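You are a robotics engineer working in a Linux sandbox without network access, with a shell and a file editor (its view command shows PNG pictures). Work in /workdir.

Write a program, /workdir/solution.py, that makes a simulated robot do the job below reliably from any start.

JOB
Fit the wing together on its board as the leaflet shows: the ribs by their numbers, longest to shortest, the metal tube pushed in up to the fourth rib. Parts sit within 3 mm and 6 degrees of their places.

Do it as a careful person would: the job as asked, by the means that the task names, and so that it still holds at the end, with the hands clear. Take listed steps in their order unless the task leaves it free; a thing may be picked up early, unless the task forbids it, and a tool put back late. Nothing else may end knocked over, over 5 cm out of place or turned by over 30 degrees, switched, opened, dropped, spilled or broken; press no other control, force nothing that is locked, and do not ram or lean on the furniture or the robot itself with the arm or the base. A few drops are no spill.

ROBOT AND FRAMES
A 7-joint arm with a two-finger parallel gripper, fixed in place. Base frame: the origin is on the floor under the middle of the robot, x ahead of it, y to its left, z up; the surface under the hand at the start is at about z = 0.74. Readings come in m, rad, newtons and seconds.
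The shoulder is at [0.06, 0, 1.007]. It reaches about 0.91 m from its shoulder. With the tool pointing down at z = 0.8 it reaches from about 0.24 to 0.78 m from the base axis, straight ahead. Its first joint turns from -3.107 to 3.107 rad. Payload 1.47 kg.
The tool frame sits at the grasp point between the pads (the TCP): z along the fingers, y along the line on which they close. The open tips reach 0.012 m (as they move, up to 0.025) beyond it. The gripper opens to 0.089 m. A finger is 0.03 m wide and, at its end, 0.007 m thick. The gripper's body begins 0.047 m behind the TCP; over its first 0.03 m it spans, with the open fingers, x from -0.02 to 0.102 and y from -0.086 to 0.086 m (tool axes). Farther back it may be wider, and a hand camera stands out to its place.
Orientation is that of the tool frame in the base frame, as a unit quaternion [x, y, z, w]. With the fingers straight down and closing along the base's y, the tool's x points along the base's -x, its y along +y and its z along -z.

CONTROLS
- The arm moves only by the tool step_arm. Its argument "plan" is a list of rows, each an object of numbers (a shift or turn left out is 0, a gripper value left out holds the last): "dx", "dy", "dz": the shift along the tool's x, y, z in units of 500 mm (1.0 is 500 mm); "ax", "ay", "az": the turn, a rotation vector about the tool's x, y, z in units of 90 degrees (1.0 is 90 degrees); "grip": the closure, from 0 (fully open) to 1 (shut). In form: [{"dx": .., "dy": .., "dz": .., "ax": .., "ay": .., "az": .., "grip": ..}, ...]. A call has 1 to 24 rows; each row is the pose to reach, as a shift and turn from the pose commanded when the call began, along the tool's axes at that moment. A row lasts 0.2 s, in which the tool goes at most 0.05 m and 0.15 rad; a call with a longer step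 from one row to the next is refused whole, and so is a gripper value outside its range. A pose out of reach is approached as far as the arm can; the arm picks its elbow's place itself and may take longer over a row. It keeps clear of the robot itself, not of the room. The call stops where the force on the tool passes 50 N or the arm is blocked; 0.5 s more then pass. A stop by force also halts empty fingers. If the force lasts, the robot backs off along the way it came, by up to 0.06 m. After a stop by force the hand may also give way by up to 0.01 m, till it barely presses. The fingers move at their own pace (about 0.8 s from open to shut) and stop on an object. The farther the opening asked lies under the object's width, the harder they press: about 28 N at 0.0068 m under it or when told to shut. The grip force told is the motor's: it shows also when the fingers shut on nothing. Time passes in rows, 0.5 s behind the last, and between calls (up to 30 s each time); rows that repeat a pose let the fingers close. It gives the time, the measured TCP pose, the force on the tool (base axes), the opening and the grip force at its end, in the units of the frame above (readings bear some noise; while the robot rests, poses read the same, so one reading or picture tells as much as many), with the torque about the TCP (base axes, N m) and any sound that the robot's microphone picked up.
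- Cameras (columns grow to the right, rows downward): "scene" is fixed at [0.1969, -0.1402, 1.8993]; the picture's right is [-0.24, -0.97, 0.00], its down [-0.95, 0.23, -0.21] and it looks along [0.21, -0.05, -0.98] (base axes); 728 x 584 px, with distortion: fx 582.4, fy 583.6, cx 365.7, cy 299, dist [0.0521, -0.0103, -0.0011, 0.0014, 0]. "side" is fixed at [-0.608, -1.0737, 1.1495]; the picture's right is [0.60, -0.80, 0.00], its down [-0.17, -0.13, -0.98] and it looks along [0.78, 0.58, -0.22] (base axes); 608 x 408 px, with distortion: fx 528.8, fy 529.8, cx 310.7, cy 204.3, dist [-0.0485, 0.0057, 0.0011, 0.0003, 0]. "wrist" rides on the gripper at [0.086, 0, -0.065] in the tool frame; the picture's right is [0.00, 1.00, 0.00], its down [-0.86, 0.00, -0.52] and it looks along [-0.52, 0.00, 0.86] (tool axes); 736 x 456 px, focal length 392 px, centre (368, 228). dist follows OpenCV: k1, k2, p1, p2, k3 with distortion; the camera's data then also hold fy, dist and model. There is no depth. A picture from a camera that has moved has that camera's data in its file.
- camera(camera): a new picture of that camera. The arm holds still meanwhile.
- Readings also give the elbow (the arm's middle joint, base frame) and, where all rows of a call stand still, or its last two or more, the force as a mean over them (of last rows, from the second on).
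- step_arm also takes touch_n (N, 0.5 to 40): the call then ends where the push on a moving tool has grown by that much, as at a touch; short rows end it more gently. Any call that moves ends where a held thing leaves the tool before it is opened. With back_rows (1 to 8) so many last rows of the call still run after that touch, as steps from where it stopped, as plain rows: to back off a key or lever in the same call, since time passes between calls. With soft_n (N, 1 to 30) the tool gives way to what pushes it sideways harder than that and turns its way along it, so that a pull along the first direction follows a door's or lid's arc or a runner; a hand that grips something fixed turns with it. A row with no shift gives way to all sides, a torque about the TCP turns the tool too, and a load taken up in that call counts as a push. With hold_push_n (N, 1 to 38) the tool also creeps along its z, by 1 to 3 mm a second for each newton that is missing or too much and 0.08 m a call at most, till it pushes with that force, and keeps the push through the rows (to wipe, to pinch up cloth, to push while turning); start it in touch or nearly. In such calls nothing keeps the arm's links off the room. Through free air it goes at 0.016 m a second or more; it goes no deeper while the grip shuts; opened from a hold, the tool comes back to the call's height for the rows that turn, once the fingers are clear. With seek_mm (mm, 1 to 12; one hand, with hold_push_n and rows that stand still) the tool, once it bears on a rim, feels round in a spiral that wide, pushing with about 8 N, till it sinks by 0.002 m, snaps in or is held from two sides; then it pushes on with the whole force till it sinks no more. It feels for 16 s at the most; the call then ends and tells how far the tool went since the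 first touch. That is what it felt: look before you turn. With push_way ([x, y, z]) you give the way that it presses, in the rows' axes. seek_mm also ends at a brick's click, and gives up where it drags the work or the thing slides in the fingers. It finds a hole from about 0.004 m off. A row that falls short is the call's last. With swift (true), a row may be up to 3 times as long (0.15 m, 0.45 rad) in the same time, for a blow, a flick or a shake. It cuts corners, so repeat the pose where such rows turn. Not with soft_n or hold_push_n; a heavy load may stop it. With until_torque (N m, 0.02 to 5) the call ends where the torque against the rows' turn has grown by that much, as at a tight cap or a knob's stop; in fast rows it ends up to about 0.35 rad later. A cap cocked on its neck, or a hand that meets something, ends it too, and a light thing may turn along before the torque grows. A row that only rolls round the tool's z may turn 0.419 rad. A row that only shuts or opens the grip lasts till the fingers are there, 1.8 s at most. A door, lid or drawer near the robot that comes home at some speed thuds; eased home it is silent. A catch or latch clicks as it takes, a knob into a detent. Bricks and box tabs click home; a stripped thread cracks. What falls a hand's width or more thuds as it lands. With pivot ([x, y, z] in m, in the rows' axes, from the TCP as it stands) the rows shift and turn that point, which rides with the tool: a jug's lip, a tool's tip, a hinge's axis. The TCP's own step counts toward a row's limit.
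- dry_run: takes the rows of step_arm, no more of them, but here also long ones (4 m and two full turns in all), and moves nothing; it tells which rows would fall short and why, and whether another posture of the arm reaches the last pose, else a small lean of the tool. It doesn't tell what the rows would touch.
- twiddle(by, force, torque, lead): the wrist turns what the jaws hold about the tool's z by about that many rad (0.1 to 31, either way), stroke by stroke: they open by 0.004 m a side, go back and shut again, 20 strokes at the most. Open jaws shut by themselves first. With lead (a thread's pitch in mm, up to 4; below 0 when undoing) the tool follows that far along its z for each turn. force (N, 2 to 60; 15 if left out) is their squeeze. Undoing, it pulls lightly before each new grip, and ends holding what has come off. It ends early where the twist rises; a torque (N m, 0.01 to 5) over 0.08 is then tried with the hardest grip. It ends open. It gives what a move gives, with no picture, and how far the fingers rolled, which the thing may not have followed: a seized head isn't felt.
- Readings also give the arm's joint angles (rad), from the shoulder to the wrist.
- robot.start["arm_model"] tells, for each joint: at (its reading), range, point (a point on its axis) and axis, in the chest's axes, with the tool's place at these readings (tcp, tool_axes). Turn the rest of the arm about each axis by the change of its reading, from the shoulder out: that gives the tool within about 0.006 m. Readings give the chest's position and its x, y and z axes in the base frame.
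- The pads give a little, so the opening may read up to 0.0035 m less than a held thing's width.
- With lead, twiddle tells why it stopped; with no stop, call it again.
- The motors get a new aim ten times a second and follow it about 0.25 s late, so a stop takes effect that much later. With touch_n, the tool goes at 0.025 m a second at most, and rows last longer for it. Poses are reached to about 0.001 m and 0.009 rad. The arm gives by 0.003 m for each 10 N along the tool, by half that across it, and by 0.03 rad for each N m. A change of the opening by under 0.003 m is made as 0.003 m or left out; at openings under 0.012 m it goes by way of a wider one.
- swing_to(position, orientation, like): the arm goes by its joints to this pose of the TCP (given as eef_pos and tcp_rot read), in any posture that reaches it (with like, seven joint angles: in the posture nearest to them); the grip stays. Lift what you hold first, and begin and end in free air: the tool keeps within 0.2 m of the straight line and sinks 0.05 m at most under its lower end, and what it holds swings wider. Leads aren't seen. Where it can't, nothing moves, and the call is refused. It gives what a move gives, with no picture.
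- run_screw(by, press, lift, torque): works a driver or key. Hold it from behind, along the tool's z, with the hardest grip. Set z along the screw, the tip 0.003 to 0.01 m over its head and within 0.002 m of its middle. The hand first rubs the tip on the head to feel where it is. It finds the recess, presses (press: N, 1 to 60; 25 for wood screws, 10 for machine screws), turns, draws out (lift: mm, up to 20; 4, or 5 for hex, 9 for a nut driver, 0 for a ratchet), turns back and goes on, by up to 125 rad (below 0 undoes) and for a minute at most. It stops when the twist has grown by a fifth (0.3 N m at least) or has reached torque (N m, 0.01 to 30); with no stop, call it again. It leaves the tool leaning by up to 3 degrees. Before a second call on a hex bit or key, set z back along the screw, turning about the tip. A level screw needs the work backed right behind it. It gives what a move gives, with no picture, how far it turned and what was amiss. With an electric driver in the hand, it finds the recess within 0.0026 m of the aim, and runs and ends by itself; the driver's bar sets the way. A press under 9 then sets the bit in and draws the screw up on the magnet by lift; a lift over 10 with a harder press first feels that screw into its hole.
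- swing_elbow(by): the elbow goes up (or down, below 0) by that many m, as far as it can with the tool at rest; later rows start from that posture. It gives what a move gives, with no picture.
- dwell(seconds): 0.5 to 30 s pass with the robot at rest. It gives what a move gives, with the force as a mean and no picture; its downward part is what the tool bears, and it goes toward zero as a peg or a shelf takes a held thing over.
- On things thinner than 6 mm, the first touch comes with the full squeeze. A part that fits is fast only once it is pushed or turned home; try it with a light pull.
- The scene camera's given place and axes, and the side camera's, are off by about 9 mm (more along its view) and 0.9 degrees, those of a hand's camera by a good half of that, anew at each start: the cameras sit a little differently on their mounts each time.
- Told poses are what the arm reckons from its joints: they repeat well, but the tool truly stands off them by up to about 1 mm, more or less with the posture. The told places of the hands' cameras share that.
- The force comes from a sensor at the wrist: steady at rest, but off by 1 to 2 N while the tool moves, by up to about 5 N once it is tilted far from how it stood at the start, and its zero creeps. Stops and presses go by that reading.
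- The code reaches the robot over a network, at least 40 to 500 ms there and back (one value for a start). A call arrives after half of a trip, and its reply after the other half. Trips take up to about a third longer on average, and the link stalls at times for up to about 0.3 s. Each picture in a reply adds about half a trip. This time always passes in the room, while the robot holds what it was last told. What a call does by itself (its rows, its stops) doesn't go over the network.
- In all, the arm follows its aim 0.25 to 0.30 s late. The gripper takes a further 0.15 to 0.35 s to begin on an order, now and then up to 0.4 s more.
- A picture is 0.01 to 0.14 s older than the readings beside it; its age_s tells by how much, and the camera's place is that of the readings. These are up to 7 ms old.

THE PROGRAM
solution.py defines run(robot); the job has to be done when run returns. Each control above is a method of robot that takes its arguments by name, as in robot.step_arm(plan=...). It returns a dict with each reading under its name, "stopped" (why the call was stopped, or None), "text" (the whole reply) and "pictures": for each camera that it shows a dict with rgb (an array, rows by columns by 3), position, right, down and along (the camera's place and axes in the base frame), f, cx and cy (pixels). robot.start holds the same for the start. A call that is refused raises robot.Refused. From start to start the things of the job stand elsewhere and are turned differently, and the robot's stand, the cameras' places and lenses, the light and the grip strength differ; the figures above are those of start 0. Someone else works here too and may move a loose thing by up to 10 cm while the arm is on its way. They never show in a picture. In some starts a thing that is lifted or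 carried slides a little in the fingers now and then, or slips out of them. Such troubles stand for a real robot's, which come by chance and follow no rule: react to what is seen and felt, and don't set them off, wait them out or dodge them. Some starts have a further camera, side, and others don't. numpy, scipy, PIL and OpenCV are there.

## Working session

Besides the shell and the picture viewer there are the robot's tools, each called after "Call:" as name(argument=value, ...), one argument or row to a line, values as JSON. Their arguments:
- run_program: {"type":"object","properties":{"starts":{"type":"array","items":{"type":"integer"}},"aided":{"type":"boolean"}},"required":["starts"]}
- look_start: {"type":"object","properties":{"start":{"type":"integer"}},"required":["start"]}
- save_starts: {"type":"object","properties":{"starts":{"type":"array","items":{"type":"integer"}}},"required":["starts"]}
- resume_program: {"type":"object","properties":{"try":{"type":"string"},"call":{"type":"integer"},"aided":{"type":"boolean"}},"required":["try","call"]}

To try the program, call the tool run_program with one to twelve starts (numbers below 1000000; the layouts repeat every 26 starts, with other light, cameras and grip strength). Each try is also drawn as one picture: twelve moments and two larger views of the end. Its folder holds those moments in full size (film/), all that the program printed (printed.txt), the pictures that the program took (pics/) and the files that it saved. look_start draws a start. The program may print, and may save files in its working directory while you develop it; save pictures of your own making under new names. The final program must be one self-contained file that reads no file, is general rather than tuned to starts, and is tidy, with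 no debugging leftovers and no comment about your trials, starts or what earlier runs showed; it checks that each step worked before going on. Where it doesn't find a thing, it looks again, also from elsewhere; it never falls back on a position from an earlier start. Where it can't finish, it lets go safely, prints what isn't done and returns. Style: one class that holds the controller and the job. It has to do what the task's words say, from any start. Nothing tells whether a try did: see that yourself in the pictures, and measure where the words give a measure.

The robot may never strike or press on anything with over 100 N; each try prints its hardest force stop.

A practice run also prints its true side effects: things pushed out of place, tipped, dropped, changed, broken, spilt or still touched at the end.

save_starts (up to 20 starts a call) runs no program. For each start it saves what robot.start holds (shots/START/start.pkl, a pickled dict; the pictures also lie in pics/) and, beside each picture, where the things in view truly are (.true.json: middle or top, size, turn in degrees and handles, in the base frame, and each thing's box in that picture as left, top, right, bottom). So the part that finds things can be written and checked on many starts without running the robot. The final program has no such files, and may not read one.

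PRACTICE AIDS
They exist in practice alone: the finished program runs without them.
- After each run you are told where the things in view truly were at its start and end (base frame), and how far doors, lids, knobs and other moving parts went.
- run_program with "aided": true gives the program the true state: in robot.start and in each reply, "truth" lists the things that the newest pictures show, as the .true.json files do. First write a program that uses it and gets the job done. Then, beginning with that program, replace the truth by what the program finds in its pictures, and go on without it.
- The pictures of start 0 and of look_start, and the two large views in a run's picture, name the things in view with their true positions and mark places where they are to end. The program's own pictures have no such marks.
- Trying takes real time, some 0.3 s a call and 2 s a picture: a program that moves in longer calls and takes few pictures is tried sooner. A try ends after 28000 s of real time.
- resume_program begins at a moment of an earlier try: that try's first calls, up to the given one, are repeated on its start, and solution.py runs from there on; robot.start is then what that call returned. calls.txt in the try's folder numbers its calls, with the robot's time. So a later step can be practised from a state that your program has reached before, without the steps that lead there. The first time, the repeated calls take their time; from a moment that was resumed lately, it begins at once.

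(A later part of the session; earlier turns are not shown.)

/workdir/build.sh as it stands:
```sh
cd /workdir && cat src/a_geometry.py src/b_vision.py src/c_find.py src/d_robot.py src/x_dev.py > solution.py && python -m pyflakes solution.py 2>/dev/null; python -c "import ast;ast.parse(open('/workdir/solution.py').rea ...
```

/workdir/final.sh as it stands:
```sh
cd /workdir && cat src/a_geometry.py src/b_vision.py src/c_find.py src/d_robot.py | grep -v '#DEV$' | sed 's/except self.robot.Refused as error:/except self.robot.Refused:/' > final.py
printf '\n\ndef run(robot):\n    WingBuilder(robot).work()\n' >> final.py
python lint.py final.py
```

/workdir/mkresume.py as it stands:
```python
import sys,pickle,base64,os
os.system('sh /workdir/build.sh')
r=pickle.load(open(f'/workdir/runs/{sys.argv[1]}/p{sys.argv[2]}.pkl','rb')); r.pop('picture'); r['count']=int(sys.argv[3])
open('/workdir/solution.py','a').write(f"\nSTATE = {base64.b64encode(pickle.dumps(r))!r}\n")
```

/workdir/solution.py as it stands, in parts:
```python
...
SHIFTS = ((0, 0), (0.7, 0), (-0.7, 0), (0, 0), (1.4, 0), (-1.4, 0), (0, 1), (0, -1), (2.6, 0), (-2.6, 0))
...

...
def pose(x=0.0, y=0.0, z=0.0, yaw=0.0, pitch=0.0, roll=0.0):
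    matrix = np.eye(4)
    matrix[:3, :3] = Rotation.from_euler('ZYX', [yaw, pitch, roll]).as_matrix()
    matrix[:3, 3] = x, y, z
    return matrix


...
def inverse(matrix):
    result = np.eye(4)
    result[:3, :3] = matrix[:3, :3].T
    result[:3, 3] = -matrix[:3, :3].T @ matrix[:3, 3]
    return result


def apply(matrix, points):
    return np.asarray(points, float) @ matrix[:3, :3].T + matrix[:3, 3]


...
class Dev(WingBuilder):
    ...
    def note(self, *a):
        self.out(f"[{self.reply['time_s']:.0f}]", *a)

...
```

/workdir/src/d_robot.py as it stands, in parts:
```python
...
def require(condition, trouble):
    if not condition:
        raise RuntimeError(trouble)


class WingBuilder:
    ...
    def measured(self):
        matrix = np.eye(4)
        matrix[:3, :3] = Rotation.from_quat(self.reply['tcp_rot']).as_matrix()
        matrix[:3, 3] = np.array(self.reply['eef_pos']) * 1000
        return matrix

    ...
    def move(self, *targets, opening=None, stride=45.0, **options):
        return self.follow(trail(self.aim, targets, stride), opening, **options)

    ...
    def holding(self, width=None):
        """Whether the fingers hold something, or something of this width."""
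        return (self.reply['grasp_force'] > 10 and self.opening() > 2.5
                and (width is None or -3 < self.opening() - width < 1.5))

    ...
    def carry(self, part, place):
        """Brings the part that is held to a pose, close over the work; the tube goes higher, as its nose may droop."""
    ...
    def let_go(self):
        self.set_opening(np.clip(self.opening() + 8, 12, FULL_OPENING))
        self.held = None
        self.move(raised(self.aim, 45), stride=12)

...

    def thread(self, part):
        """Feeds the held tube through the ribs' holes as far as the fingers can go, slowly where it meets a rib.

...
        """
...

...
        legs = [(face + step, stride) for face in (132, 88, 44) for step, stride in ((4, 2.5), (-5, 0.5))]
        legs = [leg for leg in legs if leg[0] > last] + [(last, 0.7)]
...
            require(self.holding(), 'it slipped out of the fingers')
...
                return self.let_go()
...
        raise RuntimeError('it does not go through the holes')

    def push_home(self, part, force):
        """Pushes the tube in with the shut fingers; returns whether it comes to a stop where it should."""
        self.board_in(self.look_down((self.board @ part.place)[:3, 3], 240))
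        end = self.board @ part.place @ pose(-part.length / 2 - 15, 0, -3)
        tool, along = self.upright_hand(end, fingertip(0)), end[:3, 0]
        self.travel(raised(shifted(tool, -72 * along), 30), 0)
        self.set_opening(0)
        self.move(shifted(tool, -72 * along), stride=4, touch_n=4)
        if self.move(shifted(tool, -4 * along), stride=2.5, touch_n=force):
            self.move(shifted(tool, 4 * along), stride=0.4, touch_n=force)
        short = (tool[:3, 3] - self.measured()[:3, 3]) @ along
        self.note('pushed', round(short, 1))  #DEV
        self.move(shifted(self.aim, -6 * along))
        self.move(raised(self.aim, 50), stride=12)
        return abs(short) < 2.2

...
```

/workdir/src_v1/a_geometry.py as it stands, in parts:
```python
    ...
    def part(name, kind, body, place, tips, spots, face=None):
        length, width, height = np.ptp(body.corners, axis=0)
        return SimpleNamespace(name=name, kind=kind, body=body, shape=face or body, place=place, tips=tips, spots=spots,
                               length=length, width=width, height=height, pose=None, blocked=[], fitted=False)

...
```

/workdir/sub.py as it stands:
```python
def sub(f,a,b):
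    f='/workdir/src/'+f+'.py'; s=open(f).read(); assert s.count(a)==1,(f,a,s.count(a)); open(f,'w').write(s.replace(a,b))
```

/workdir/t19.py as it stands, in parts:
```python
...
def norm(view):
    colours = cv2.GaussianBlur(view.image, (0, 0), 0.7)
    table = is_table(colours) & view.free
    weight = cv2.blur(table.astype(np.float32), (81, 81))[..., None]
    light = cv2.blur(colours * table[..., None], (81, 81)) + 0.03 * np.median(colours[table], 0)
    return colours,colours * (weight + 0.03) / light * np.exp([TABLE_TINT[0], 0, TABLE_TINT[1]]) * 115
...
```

Call:
resume_program(
  try="040_start151",
  call=726,
  aided=true,
)

```text
start 151: the program ran to its end; ended at 1141 s after 61 calls; force stops 0; side effects: none; picture: runs/046_start151/film.png
truly, at the start (base frame, m): main spar middle [0.633, 0.126, 0.759], turned 40.0 degrees; rear spar middle [0.654, 0.102, 0.758], turned 40.0 degrees; leading edge middle [0.832, -0.061, 0.747], turned -115.0 degrees; trailing edge middle [0.719, 0.022, 0.756], turned 40.0 degrees; carbon spar middle [0.673, 0.077, 0.756], turned 40.0 degrees; joiner tube middle [0.745, -0.009, 0.756], turned 40.0 degrees; plywood rib middle [0.185, 0.653, 0.757], turned -49.0 degrees; plywood rib middle [0.235, 0.594, 0.757], turned -49.0 degrees; plywood rib middle [0.151, 0.692, 0.756], turned -49.0 degrees; plywood rib middle [0.269, 0.554, 0.756], turned -49.0 degrees; plywood rib middle [0.201, 0.633, 0.756], turned -49.0 degrees; plywood rib middle [0.168, 0.673, 0.755], turned -49.0 degrees; plywood rib middle [0.252, 0.574, 0.755], turned -49.0 degrees; plywood rib middle [0.218, 0.613, 0.754], turned -49.0 degrees; wing tip block middle [0.155, 0.438, 0.748], turned 158.0 degrees; building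 board middle [0.442, 0.301, 0.753], turned -45.0 degrees
truly, at the end (base frame, m): main spar middle [0.468, 0.331, 0.767], turned -45.0 degrees; rear spar middle [0.42, 0.283, 0.766], turned -42.0 degrees; leading edge middle [0.497, 0.363, 0.767], turned -47.0 degrees; trailing edge middle [0.388, 0.254, 0.764], turned -39.0 degrees; carbon spar middle [0.482, 0.345, 0.777], turned -45.0 degrees; joiner tube middle [0.37, 0.389, 0.772], turned -45.0 degrees; plywood rib middle [0.333, 0.415, 0.773], turned -45.0 degrees; plywood rib middle [0.365, 0.385, 0.773], turned -45.0 degrees; plywood rib middle [0.397, 0.355, 0.772], turned -45.0 degrees; plywood rib middle [0.43, 0.325, 0.772], turned -45.0 degrees; plywood rib middle [0.461, 0.296, 0.772], turned -45.0 degrees; plywood rib middle [0.494, 0.265, 0.771], turned -45.0 degrees; plywood rib middle [0.526, 0.235, 0.771], turned -45.0 degrees; plywood rib middle [0.558, 0.205, 0.77], turned -45.0 degrees; wing tip block middle [0.57, 0.193, 0.768], turned -45.0 degrees; rib rack middle [0.211, 0.622, 0.745], turned -49.0 degrees
[[0.824, 0.841]]
{'stride': 2, 'touch_n': 10} [-255.5   12.3    5.4] [0.759, 0.77] [-0.7, 0.1, 2.8] True
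{'stride': 6} [-254.8   11.6   12.4] [0.766, 0.778] [-0.3, -0.1, 0.1] True
{'stride': 2, 'touch_n': 10} [-254.1   12.3    5.4] [0.759, 0.771] [-0.4, -0.3, 2.2] True
{'stride': 6} [-254.1   12.3   14.4] [0.768, 0.78] [-0.3, 0.0, -0.1] True
{'stride': 2, 'touch_n': 10} [-254.8   13.     4.4] [0.759, 0.769] [0.1, 0.4, 2.2] True
{'stride': 6} [-254.1   12.3   10.4] [0.764, 0.776] [0.1, 0.1, 0.1] True
{'stride': 2, 'touch_n': 10} [-254.1   12.3    4.4] [0.759, 0.769] [0.2, 1.0, 1.7] True
{'stride': 6} [-254.8   13.    12.4] [0.767, 0.778] [0.1, 0.0, 0.2] True
{'stride': 2, 'touch_n': 10} [-254.8   13.     4.4] [0.759, 0.769] [-0.8, -0.2, 2.0] True
{'stride': 6} [-254.8   11.6   12.4] [0.767, 0.778] [0.0, 0.1, 0.3] True
```

```bash
cd /workdir && grep '^\[' runs/046_start151/log.txt | cut -c1-150; head -12 runs/046_start151/log.txt | cut -c1-220
```

```text
[1040] poked 0 0 [-130.7   -0.     0.4]
[1061] poked 0 1.4 [-53.   -0.5   1.5]
[1074] poked 0 -1.4 [-130.3   -0.4   -0.8]
[1082] poked 1.2 0.7 [-130.1    0.9    1.6]
[1106] poked -1.2 0.7 [-40.2  -1.3   1.3]
[1117] board [-0.14  0.26  0.23 -0.06  0.24 -0.5 ] 329
[1138] pushed -1.5
   ~1028.3 at [350.1 397.3 853.8] h-27 e[-1.2  0.1  0.3 -3.7  0.6 -3.5] F[-0.3, -0.1, 0.1] M[0.03, -0.05, 0.02] o7.7 g27.6  
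   ~1030.7 at [251.8 509.2 806.3] h-45 e[-1.1  0.5 -0.3 -0.8 -1.8  0.7] F[0.1, -0.2, 0.5] M[0.04, 0.01, 0.02] o7.7 g27.6  
   ~1033.8 at [251.8 509.2 783.3] h-45 e[-1.2 -0.1 -1.1 -2.2  5.2  2.5] F[-0.7, 0.1, 2.8] M[-0.16, -0.17, -0.03] o7.7 g27.5 {'touch_n': 10} 
   ~1035.0 at [251.8 509.2 791.7] h-45 e[-0.4  0.8  0.5 -2.6 -1.1  0.7] F[-0.3, -0.1, 0.1] M[0.04, -0.05, 0.02] o7.7 g28.1  
   ~1036.3 at [254.6 506.4 791.7] h-45 e[-0.5  0.2 -0.1 -0.8 -1.8  0.7] F[-0.5, -0.2, 0.3] M[0.04, -0.07, 0.02] o7.7 g27.7 {'touch_n': 2} 
   ~1040.4 at [261.  500.  791.7] h-45 e[-3.6 -0.  -0.1 -0.8 -1.8  0.7] F[-0.7, 0.6, 0.5] M[0.02, 0.0, 0.02] o7.7 g27.9 {'touch_n': 2} stopped in row 18: the force on the tool changed by as much as was asked; the command
[1040] poked 0 0 [-130.7   -0.     0.4]
   ~1041.5 at [251.8 509.2 791.7] h-45 e[-0.3  0.7  0.2 -0.8 -1.8  0.7] F[-0.3, -0.4, 0.1] M[0.08, -0.06, 0.02] o7.7 g28.1  
   ~1043.1 at [251.8 509.2 783.3] h-45 e[-0.3  0.2 -1.2 -2.9  3.4  0.7] F[-0.4, -0.3, 2.2] M[-0.08, -0.16, -0.01] o7.7 g27.8 {'touch_n': 10} 
   ~1044.3 at [251.8 509.2 793.1] h-45 e[ 0.   0.8 -0.3 -0.8 -1.8  0.7] F[-0.3, 0.0, -0.1] M[0.01, -0.05, 0.02] o7.7 g27.9  
   ~1045.6 at [254.6 506.4 793.1] h-45 e[-0.1  1.   0.2 -0.8 -1.8  0.7] F[0.0, -0.3, 0.3] M[0.05, 0.0, 0.01] o7.7 g27.7 {'touch_n': 2} 
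   ~1050.0 at [261.  500.  793.1] h-45 e[ 0.3 -0.3 -0.1 -0.8 -1.8  0.7] F[-0.2, -0.2, 0.4] M[0.05, -0.04, 0.02] o7.7 g27.8 {'touch_n': 2} 
```

```bash
cd /workdir && python - <<'EOF'
from sub import sub
sub('a_geometry', """POKES = ((0, 0), (0, 1.4), (0, -1.4), (1.2, 0.7), (-1.2, 0.7), (1.2, -0.7), (-1.2, -0.7), (0, 2.8), (0, -2.8))""",
 """POKES = ((0, 0), (0, 1.4), (0, 2.8), (0, -1.4), (0, 4.2), (1.2, 0.7), (-1.2, 0.7), (1.2, -0.7), (-1.2, -0.7), (0, -2.8))""")
s=open('src/d_robot.py').read()
a=s.index('    def thread(self, part):'); b=s.index('    def push_home')
s=s[:a]+'''    def thread(self, part):
        """Feeds the held tube through the ribs' holes as far as the fingers can go, slowly where it meets a rib.

        Its nose is first dipped onto the board, which turns it back if it has drooped in the fingers.
        """
        def tool_at(back, side, up):
            tilted = pose(spot - back, side, 4.4, pitch=-up / (part.length / 2 - spot)) @ pose(-spot, 0, -4)
            return self.board @ part.place @ tilted @ inverse(self.held)

        wrist, spot = apply(inverse(self.held), [(0, 0, 0), (0, 0, 25)])[:, 0]
        last = 68 + max(wrist, spot)
        legs = [(face + step, stride) for face in (132, 88, 44) for step, stride in ((4, 2.5), (-5, 0.5))]
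        legs = [leg for leg in legs if leg[0] > last] + [(last, 0.7)]
        self.carry(part, self.board @ part.place @ pose(-140, 0, 40))
        self.move(tool_at(140, 0, 0), stride=4)
        self.move(tool_at(140, 0, -8.4), stride=0.4)
        for poke in POKES:
            self.move(tool_at(140, *poke), stride=1)
            all(self.move(tool_at(back, *poke), stride=stride, touch_n=2) for back, stride in legs)
            self.note('poked', poke, apply(inverse(self.board @ part.place), (self.measured() @ self.held)[:3, 3]).round(1))  #DEV
            require(self.holding(), 'it slipped out of the fingers')
            if np.linalg.norm((self.measured() - tool_at(last, *poke))[:3, 3]) < 4:
                return self.let_go()
            self.move(tool_at(140, *poke), stride=5)
        raise RuntimeError('it does not go through the holes')

'''+s[b:]
open('src/d_robot.py','w').write(s)
EOF
sed -i 's/in (2, 6):/in (0.4, 1):/' exp_thread.txt && echo "    part.fitted = True; d.review()" >> exp_thread.txt
python mkresume.py 040_start155 84 1 && cat exp_thread.txt >> solution.py && echo "GRIP = hand((-28, 0, 2.13), 0, 0.35)" >> solution.py; grep -n "GRIP" solution.py
```

```text
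1881:    d.held = inverse(GRIP @ pose(z=-fingertip(8)))
1901:GRIP = hand((-28, 0, 2.13), 0, 0.35)
```

Call:
resume_program(
  try="040_start155",
  call=548,
  aided=true,
)

```text
start 155: the program ran to its end; ended at 1003 s after 97 calls; force stops 0; side effects: none; picture: runs/047_start155/film.png
truly, at the start (base frame, m): main spar middle [0.664, 0.123, 0.759], turned 64.0 degrees; rear spar middle [0.693, 0.109, 0.758], turned 64.0 degrees; leading edge middle [0.749, 0.08, 0.759], turned 64.0 degrees; trailing edge middle [0.785, 0.063, 0.756], turned 64.0 degrees; carbon spar middle [0.72, 0.094, 0.756], turned 64.0 degrees; joiner tube middle [0.821, 0.045, 0.756], turned 64.0 degrees; plywood rib middle [0.222, 0.642, 0.757], turned -58.0 degrees; plywood rib middle [0.264, 0.577, 0.757], turned -58.0 degrees; plywood rib middle [0.195, 0.686, 0.756], turned -58.0 degrees; plywood rib middle [0.292, 0.533, 0.756], turned -58.0 degrees; plywood rib middle [0.236, 0.62, 0.756], turned -58.0 degrees; plywood rib middle [0.208, 0.664, 0.755], turned -58.0 degrees; plywood rib middle [0.278, 0.555, 0.755], turned -58.0 degrees; plywood rib middle [0.25, 0.599, 0.754], turned -58.0 degrees; wing tip block middle [0.129, 0.474, 0.748], turned -34.0 degrees; building board middle [0.442, 0.301, 0.753], turned -45.0 degrees
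truly, at the end (base frame, m): main spar middle [0.467, 0.331, 0.767], turned -45.0 degrees; rear spar middle [0.42, 0.283, 0.766], turned -42.0 degrees; leading edge middle [0.496, 0.363, 0.767], turned -47.0 degrees; trailing edge middle [0.389, 0.254, 0.764], turned -39.0 degrees; carbon spar middle [0.481, 0.346, 0.777], turned -45.0 degrees; joiner tube middle [0.37, 0.389, 0.772], turned -45.0 degrees; plywood rib middle [0.333, 0.415, 0.773], turned -45.0 degrees; plywood rib middle [0.365, 0.385, 0.773], turned -45.0 degrees; plywood rib middle [0.397, 0.355, 0.772], turned -45.0 degrees; plywood rib middle [0.429, 0.325, 0.772], turned -45.0 degrees; plywood rib middle [0.461, 0.295, 0.772], turned -45.0 degrees; plywood rib middle [0.493, 0.265, 0.771], turned -45.0 degrees; plywood rib middle [0.525, 0.235, 0.771], turned -45.0 degrees; plywood rib middle [0.557, 0.204, 0.77], turned -45.0 degrees; wing tip block middle [0.57, 0.192, 0.768], turned -45.0 degrees; building board middle [0.442, 0.301, 0.753], turned -45.0 degrees
[[0.777, 0.852]]
{'stride': 0.4} [-254.5   10.7    7.7] [0.759, 0.777] [0.6, 0.5, 1.7] True
{'stride': 1} [-253.8   11.4    8.7] [0.763, 0.775] [0.6, 1.0, 1.5] True
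{'stride': 1} [-254.5   10.7    8.7] [0.762, 0.776] [0.7, 0.8, 1.3] True
{'stride': 0.4, 'touch_n': 2} [-114.5   11.2   11.7] [0.767, 0.777] [-0.5, 0.8, 1.0] False
```

```bash
cd /workdir && grep '^\[' $(ls -d runs/*_start155 | tail -1)/log.txt | grep -v '=====\| board ' | cut -c1-150; python mkresume.py 040_start151 118 1 && cat exp_thread.txt >> solution.py && echo "GRIP = hand((-28, 0, -1), 0, 0)" >> solution.py
```

```text
[881] poked (0, 0) [-131.4   -1.     0.4]
[903] poked (0, 1.4) [-43.4  -1.3   0.9]
[936] pushed -0.6
[946] inspected leading edge [-0.  -0.2  0.1 -0.   3.  -1.4] 216 0.6
[950] inspected trailing edge [ 0.  -0.  -0.9  0.  -1.2  0.7] 175 1.1
[955] inspected rib 1 [-0.  -0.4 -0.7 -0.   0.2  0.6] 143 0.8
[960] inspected rib 2 [ 0.  -0.3 -0.2 -0.  -4.4  0.5] 119 0.7
[964] inspected rib 3 [-0.  -0.3 -0.5 -0.   1.4 -0.5] 113 0.7
[969] inspected rib 4 [ 0.  -0.4 -1.1 -0.   7.7  0.2] 130 1.7
[974] inspected rib 5 [ 0.  -0.4 -0.4 -0.  -7.5  0.9] 122 1.0
[978] inspected rib 6 [-0.  -0.3 -0.1 -0.   0.3 -0.1] 109 0.3
[983] inspected rib 7 [-0.  -0.4 -0.3 -0.  -6.1 -0.7] 99 0.7
[990] inspected rib 8 [-0.  -0.1 -0.3  0.  -9.4 -0.8] 58 0.9
[997] crept 0.5
[1002] inspected tip block [-0.  -0.2  0.2  0.   0.   0.8] 150 0.3
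```

Call:
resume_program(
  try="040_start151",
  call=726,
  aided=true,
)

```text
start 151: the program ran to its end; ended at 1182 s after 111 calls; force stops 0; side effects: none; picture: runs/048_start151/film.png
truly, at the start (base frame, m): main spar middle [0.633, 0.126, 0.759], turned 40.0 degrees; rear spar middle [0.654, 0.102, 0.758], turned 40.0 degrees; leading edge middle [0.832, -0.061, 0.747], turned -115.0 degrees; trailing edge middle [0.719, 0.022, 0.756], turned 40.0 degrees; carbon spar middle [0.673, 0.077, 0.756], turned 40.0 degrees; joiner tube middle [0.745, -0.009, 0.756], turned 40.0 degrees; plywood rib middle [0.185, 0.653, 0.757], turned -49.0 degrees; plywood rib middle [0.235, 0.594, 0.757], turned -49.0 degrees; plywood rib middle [0.151, 0.692, 0.756], turned -49.0 degrees; plywood rib middle [0.269, 0.554, 0.756], turned -49.0 degrees; plywood rib middle [0.201, 0.633, 0.756], turned -49.0 degrees; plywood rib middle [0.168, 0.673, 0.755], turned -49.0 degrees; plywood rib middle [0.252, 0.574, 0.755], turned -49.0 degrees; plywood rib middle [0.218, 0.613, 0.754], turned -49.0 degrees; wing tip block middle [0.155, 0.438, 0.748], turned 158.0 degrees; building board middle [0.442, 0.301, 0.753], turned -45.0 degrees
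truly, at the end (base frame, m): main spar middle [0.468, 0.331, 0.767], turned -45.0 degrees; rear spar middle [0.42, 0.284, 0.766], turned -42.0 degrees; leading edge middle [0.497, 0.363, 0.767], turned -47.0 degrees; trailing edge middle [0.388, 0.254, 0.764], turned -39.0 degrees; carbon spar middle [0.481, 0.347, 0.777], turned -45.0 degrees; joiner tube middle [0.371, 0.39, 0.772], turned -45.0 degrees; plywood rib middle [0.333, 0.416, 0.773], turned -45.0 degrees; plywood rib middle [0.365, 0.386, 0.773], turned -45.0 degrees; plywood rib middle [0.398, 0.356, 0.772], turned -45.0 degrees; plywood rib middle [0.43, 0.326, 0.772], turned -45.0 degrees; plywood rib middle [0.462, 0.296, 0.772], turned -45.0 degrees; plywood rib middle [0.494, 0.266, 0.771], turned -45.0 degrees; plywood rib middle [0.526, 0.235, 0.771], turned -45.0 degrees; plywood rib middle [0.558, 0.205, 0.77], turned -45.0 degrees; wing tip block middle [0.57, 0.193, 0.768], turned -45.0 degrees; building board middle [0.442, 0.301, 0.753], turned -45.0 degrees
[[0.825, 0.841]]
{'stride': 0.4} [-255.5   12.3   11.4] [0.759, 0.783] [0.3, 0.1, 2.5] True
{'stride': 1} [-255.5   12.3   12.4] [0.766, 0.778] [-0.4, 0.0, 0.3] True
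{'stride': 1} [-253.4   13.    12.4] [0.767, 0.777] [0.5, -0.3, 0.3] True
{'stride': 0.4, 'touch_n': 2} [-112.5   12.    12.4] [0.767, 0.777] [-0.7, 0.7, 0.4] False
```

```bash
cd /workdir && grep '^\[' $(ls -d runs/*_start151 | tail -1)/log.txt | grep -v '=====\| board ' | cut -c1-150
```

```text
[1042] poked (0, 0) [-130.5   -0.6    0.5]
[1063] poked (0, 1.4) [-40.1   0.2   0.6]
[1095] pushed -1.6
[1104] inspected leading edge [-0.  -0.2 -0.1 -0.   3.3  0. ] 225 0.7
[1109] inspected trailing edge [-0.  -0.2 -0.9  0.   1.8  0.6] 195 1.2
[1113] inspected rib 1 [ 0.  -0.4 -0.7 -0.   2.5  1.3] 144 0.9
[1117] inspected rib 2 [ 0.  -0.4 -0.5 -0.   0.6  0.2] 116 0.6
[1121] inspected rib 3 [ 0.  -0.3 -1.  -0.   4.2  0.8] 117 1.4
[1126] inspected rib 4 [-0.  -0.5 -0.9 -0.   5.   0.5] 115 1.4
[1130] inspected rib 5 [ 0.  -0.3 -0.6 -0.   0.3  0.2] 108 0.7
[1134] inspected rib 6 [ 0.  -0.3 -0.4 -0.  -1.5  0.1] 98 0.6
[1140] inspected rib 7 [-0.  -0.3 -0.6 -0.  -1.2 -0.1] 91 0.7
[1146] inspected rib 8 [ 0.   0.  -0.5 -0.  -0.2  0.2] 52 0.5
[1153] crept 2.2
[1176] crept -0.2
[1181] inspected tip block [ 0.4 -0.3  0.  -0.  -0.   2. ] 152 0.6
```

```bash
cd /workdir && python - <<'EOF'
from sub import sub
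sub('d_robot', """        wrist, spot = apply(inverse(self.held), [(0, 0, 0), (0, 0, 25)])[:, 0]
        last = 68 + max(wrist, spot)
""", """        tcp, spot = apply(inverse(self.held), [(0, 0, 0), (0, 0, 25)])[:, 0]
        last = 68 + max(tcp, spot)
""")
EOF
sh final.sh; cp final.py solution.py; cp final.py final_v12.py; rm -rf src_v12; cp -r src src_v12; wc solution.py; grep -n "DEV\|open(\|pickle\|self.note\|self.trace\|self.keep\|truth\|self.trouble(" solution.py; grep -n "#" solution.py | grep -v -- '-----'; awk 'length>125' solution.py | wc -l
cat > chk.py <<'EOF'
import sys,re,glob,json,os
print(os.listdir(sorted(glob.glob('runs/040_*'))[0])[:400:40], [f for f in os.listdir(sorted(glob.glob('runs/040_*'))[0]) if not f.endswith('.pkl')])
EOF
python chk.py
```

```text
unused local end in unhidden
unused local half in unhidden
unused local sideways in profiles
unused local gauge in adjust
unused local x in lambda
unused local y in between_ends
unused local shape in in_wing
unused local place in in_wing
unused local wide in identify
unused local guess in identify
unused local surfaces in identify
unused local trial in identify
unused local middle in crowding
unused local width in crowding
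unused local rack in rack_moved
unused local wood in rack_moved
unused local others in find_stray
unused local view in find_stray
unused local place in upright_hand
unused local height in upright_hand
unused local point in look_down
unused local distance in look_down
unused local middle in look_across
unused local distance in look_across
unused local x in lambda
unused local side in locate
unused local x in survey_rack
unused local pivot in lift
unused local point in shows_home
unused top ['run']
WingBuilder missing [] unused ['__init__', 'work']
long lines []
 1748 11540 90013 solution.py
1007:        self.gains = None           # white balance
1008:        self.mount = np.eye(4)      # the camera's true pose, seen from its told pose
1009:        self.board = None           # the board's latest pose
1010:        self.bench = None           # the board's first pose, round which things are laid out
1011:        self.leaflet = None         # the pose of the leaflet's lower edge
1012:        self.rack = None            # the pose of the ribs' rack
1013:        self.rest_z = REST_Z        # height of the strips' rest, as the arm reckons it
1014:        self.held = None            # pose of the part in the fingers, in the tool's frame
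1015:        self.troubled = False       # whether something has gone amiss since the last review
1272:                nose = self.parts[2]    # in the shade, the leading edge looks much like a spar
1302:                    part.pose[2, 3] = BOARD_Z + 1.5     # it may ride on the jig, so the fingers go down to the board
0
['p71.pkl', 'p82.pkl', 'p60.pkl'] ['log.txt', 'film', 'calls.txt', 'solution.py', 'printed.txt', 'pics', 'film.png']
```

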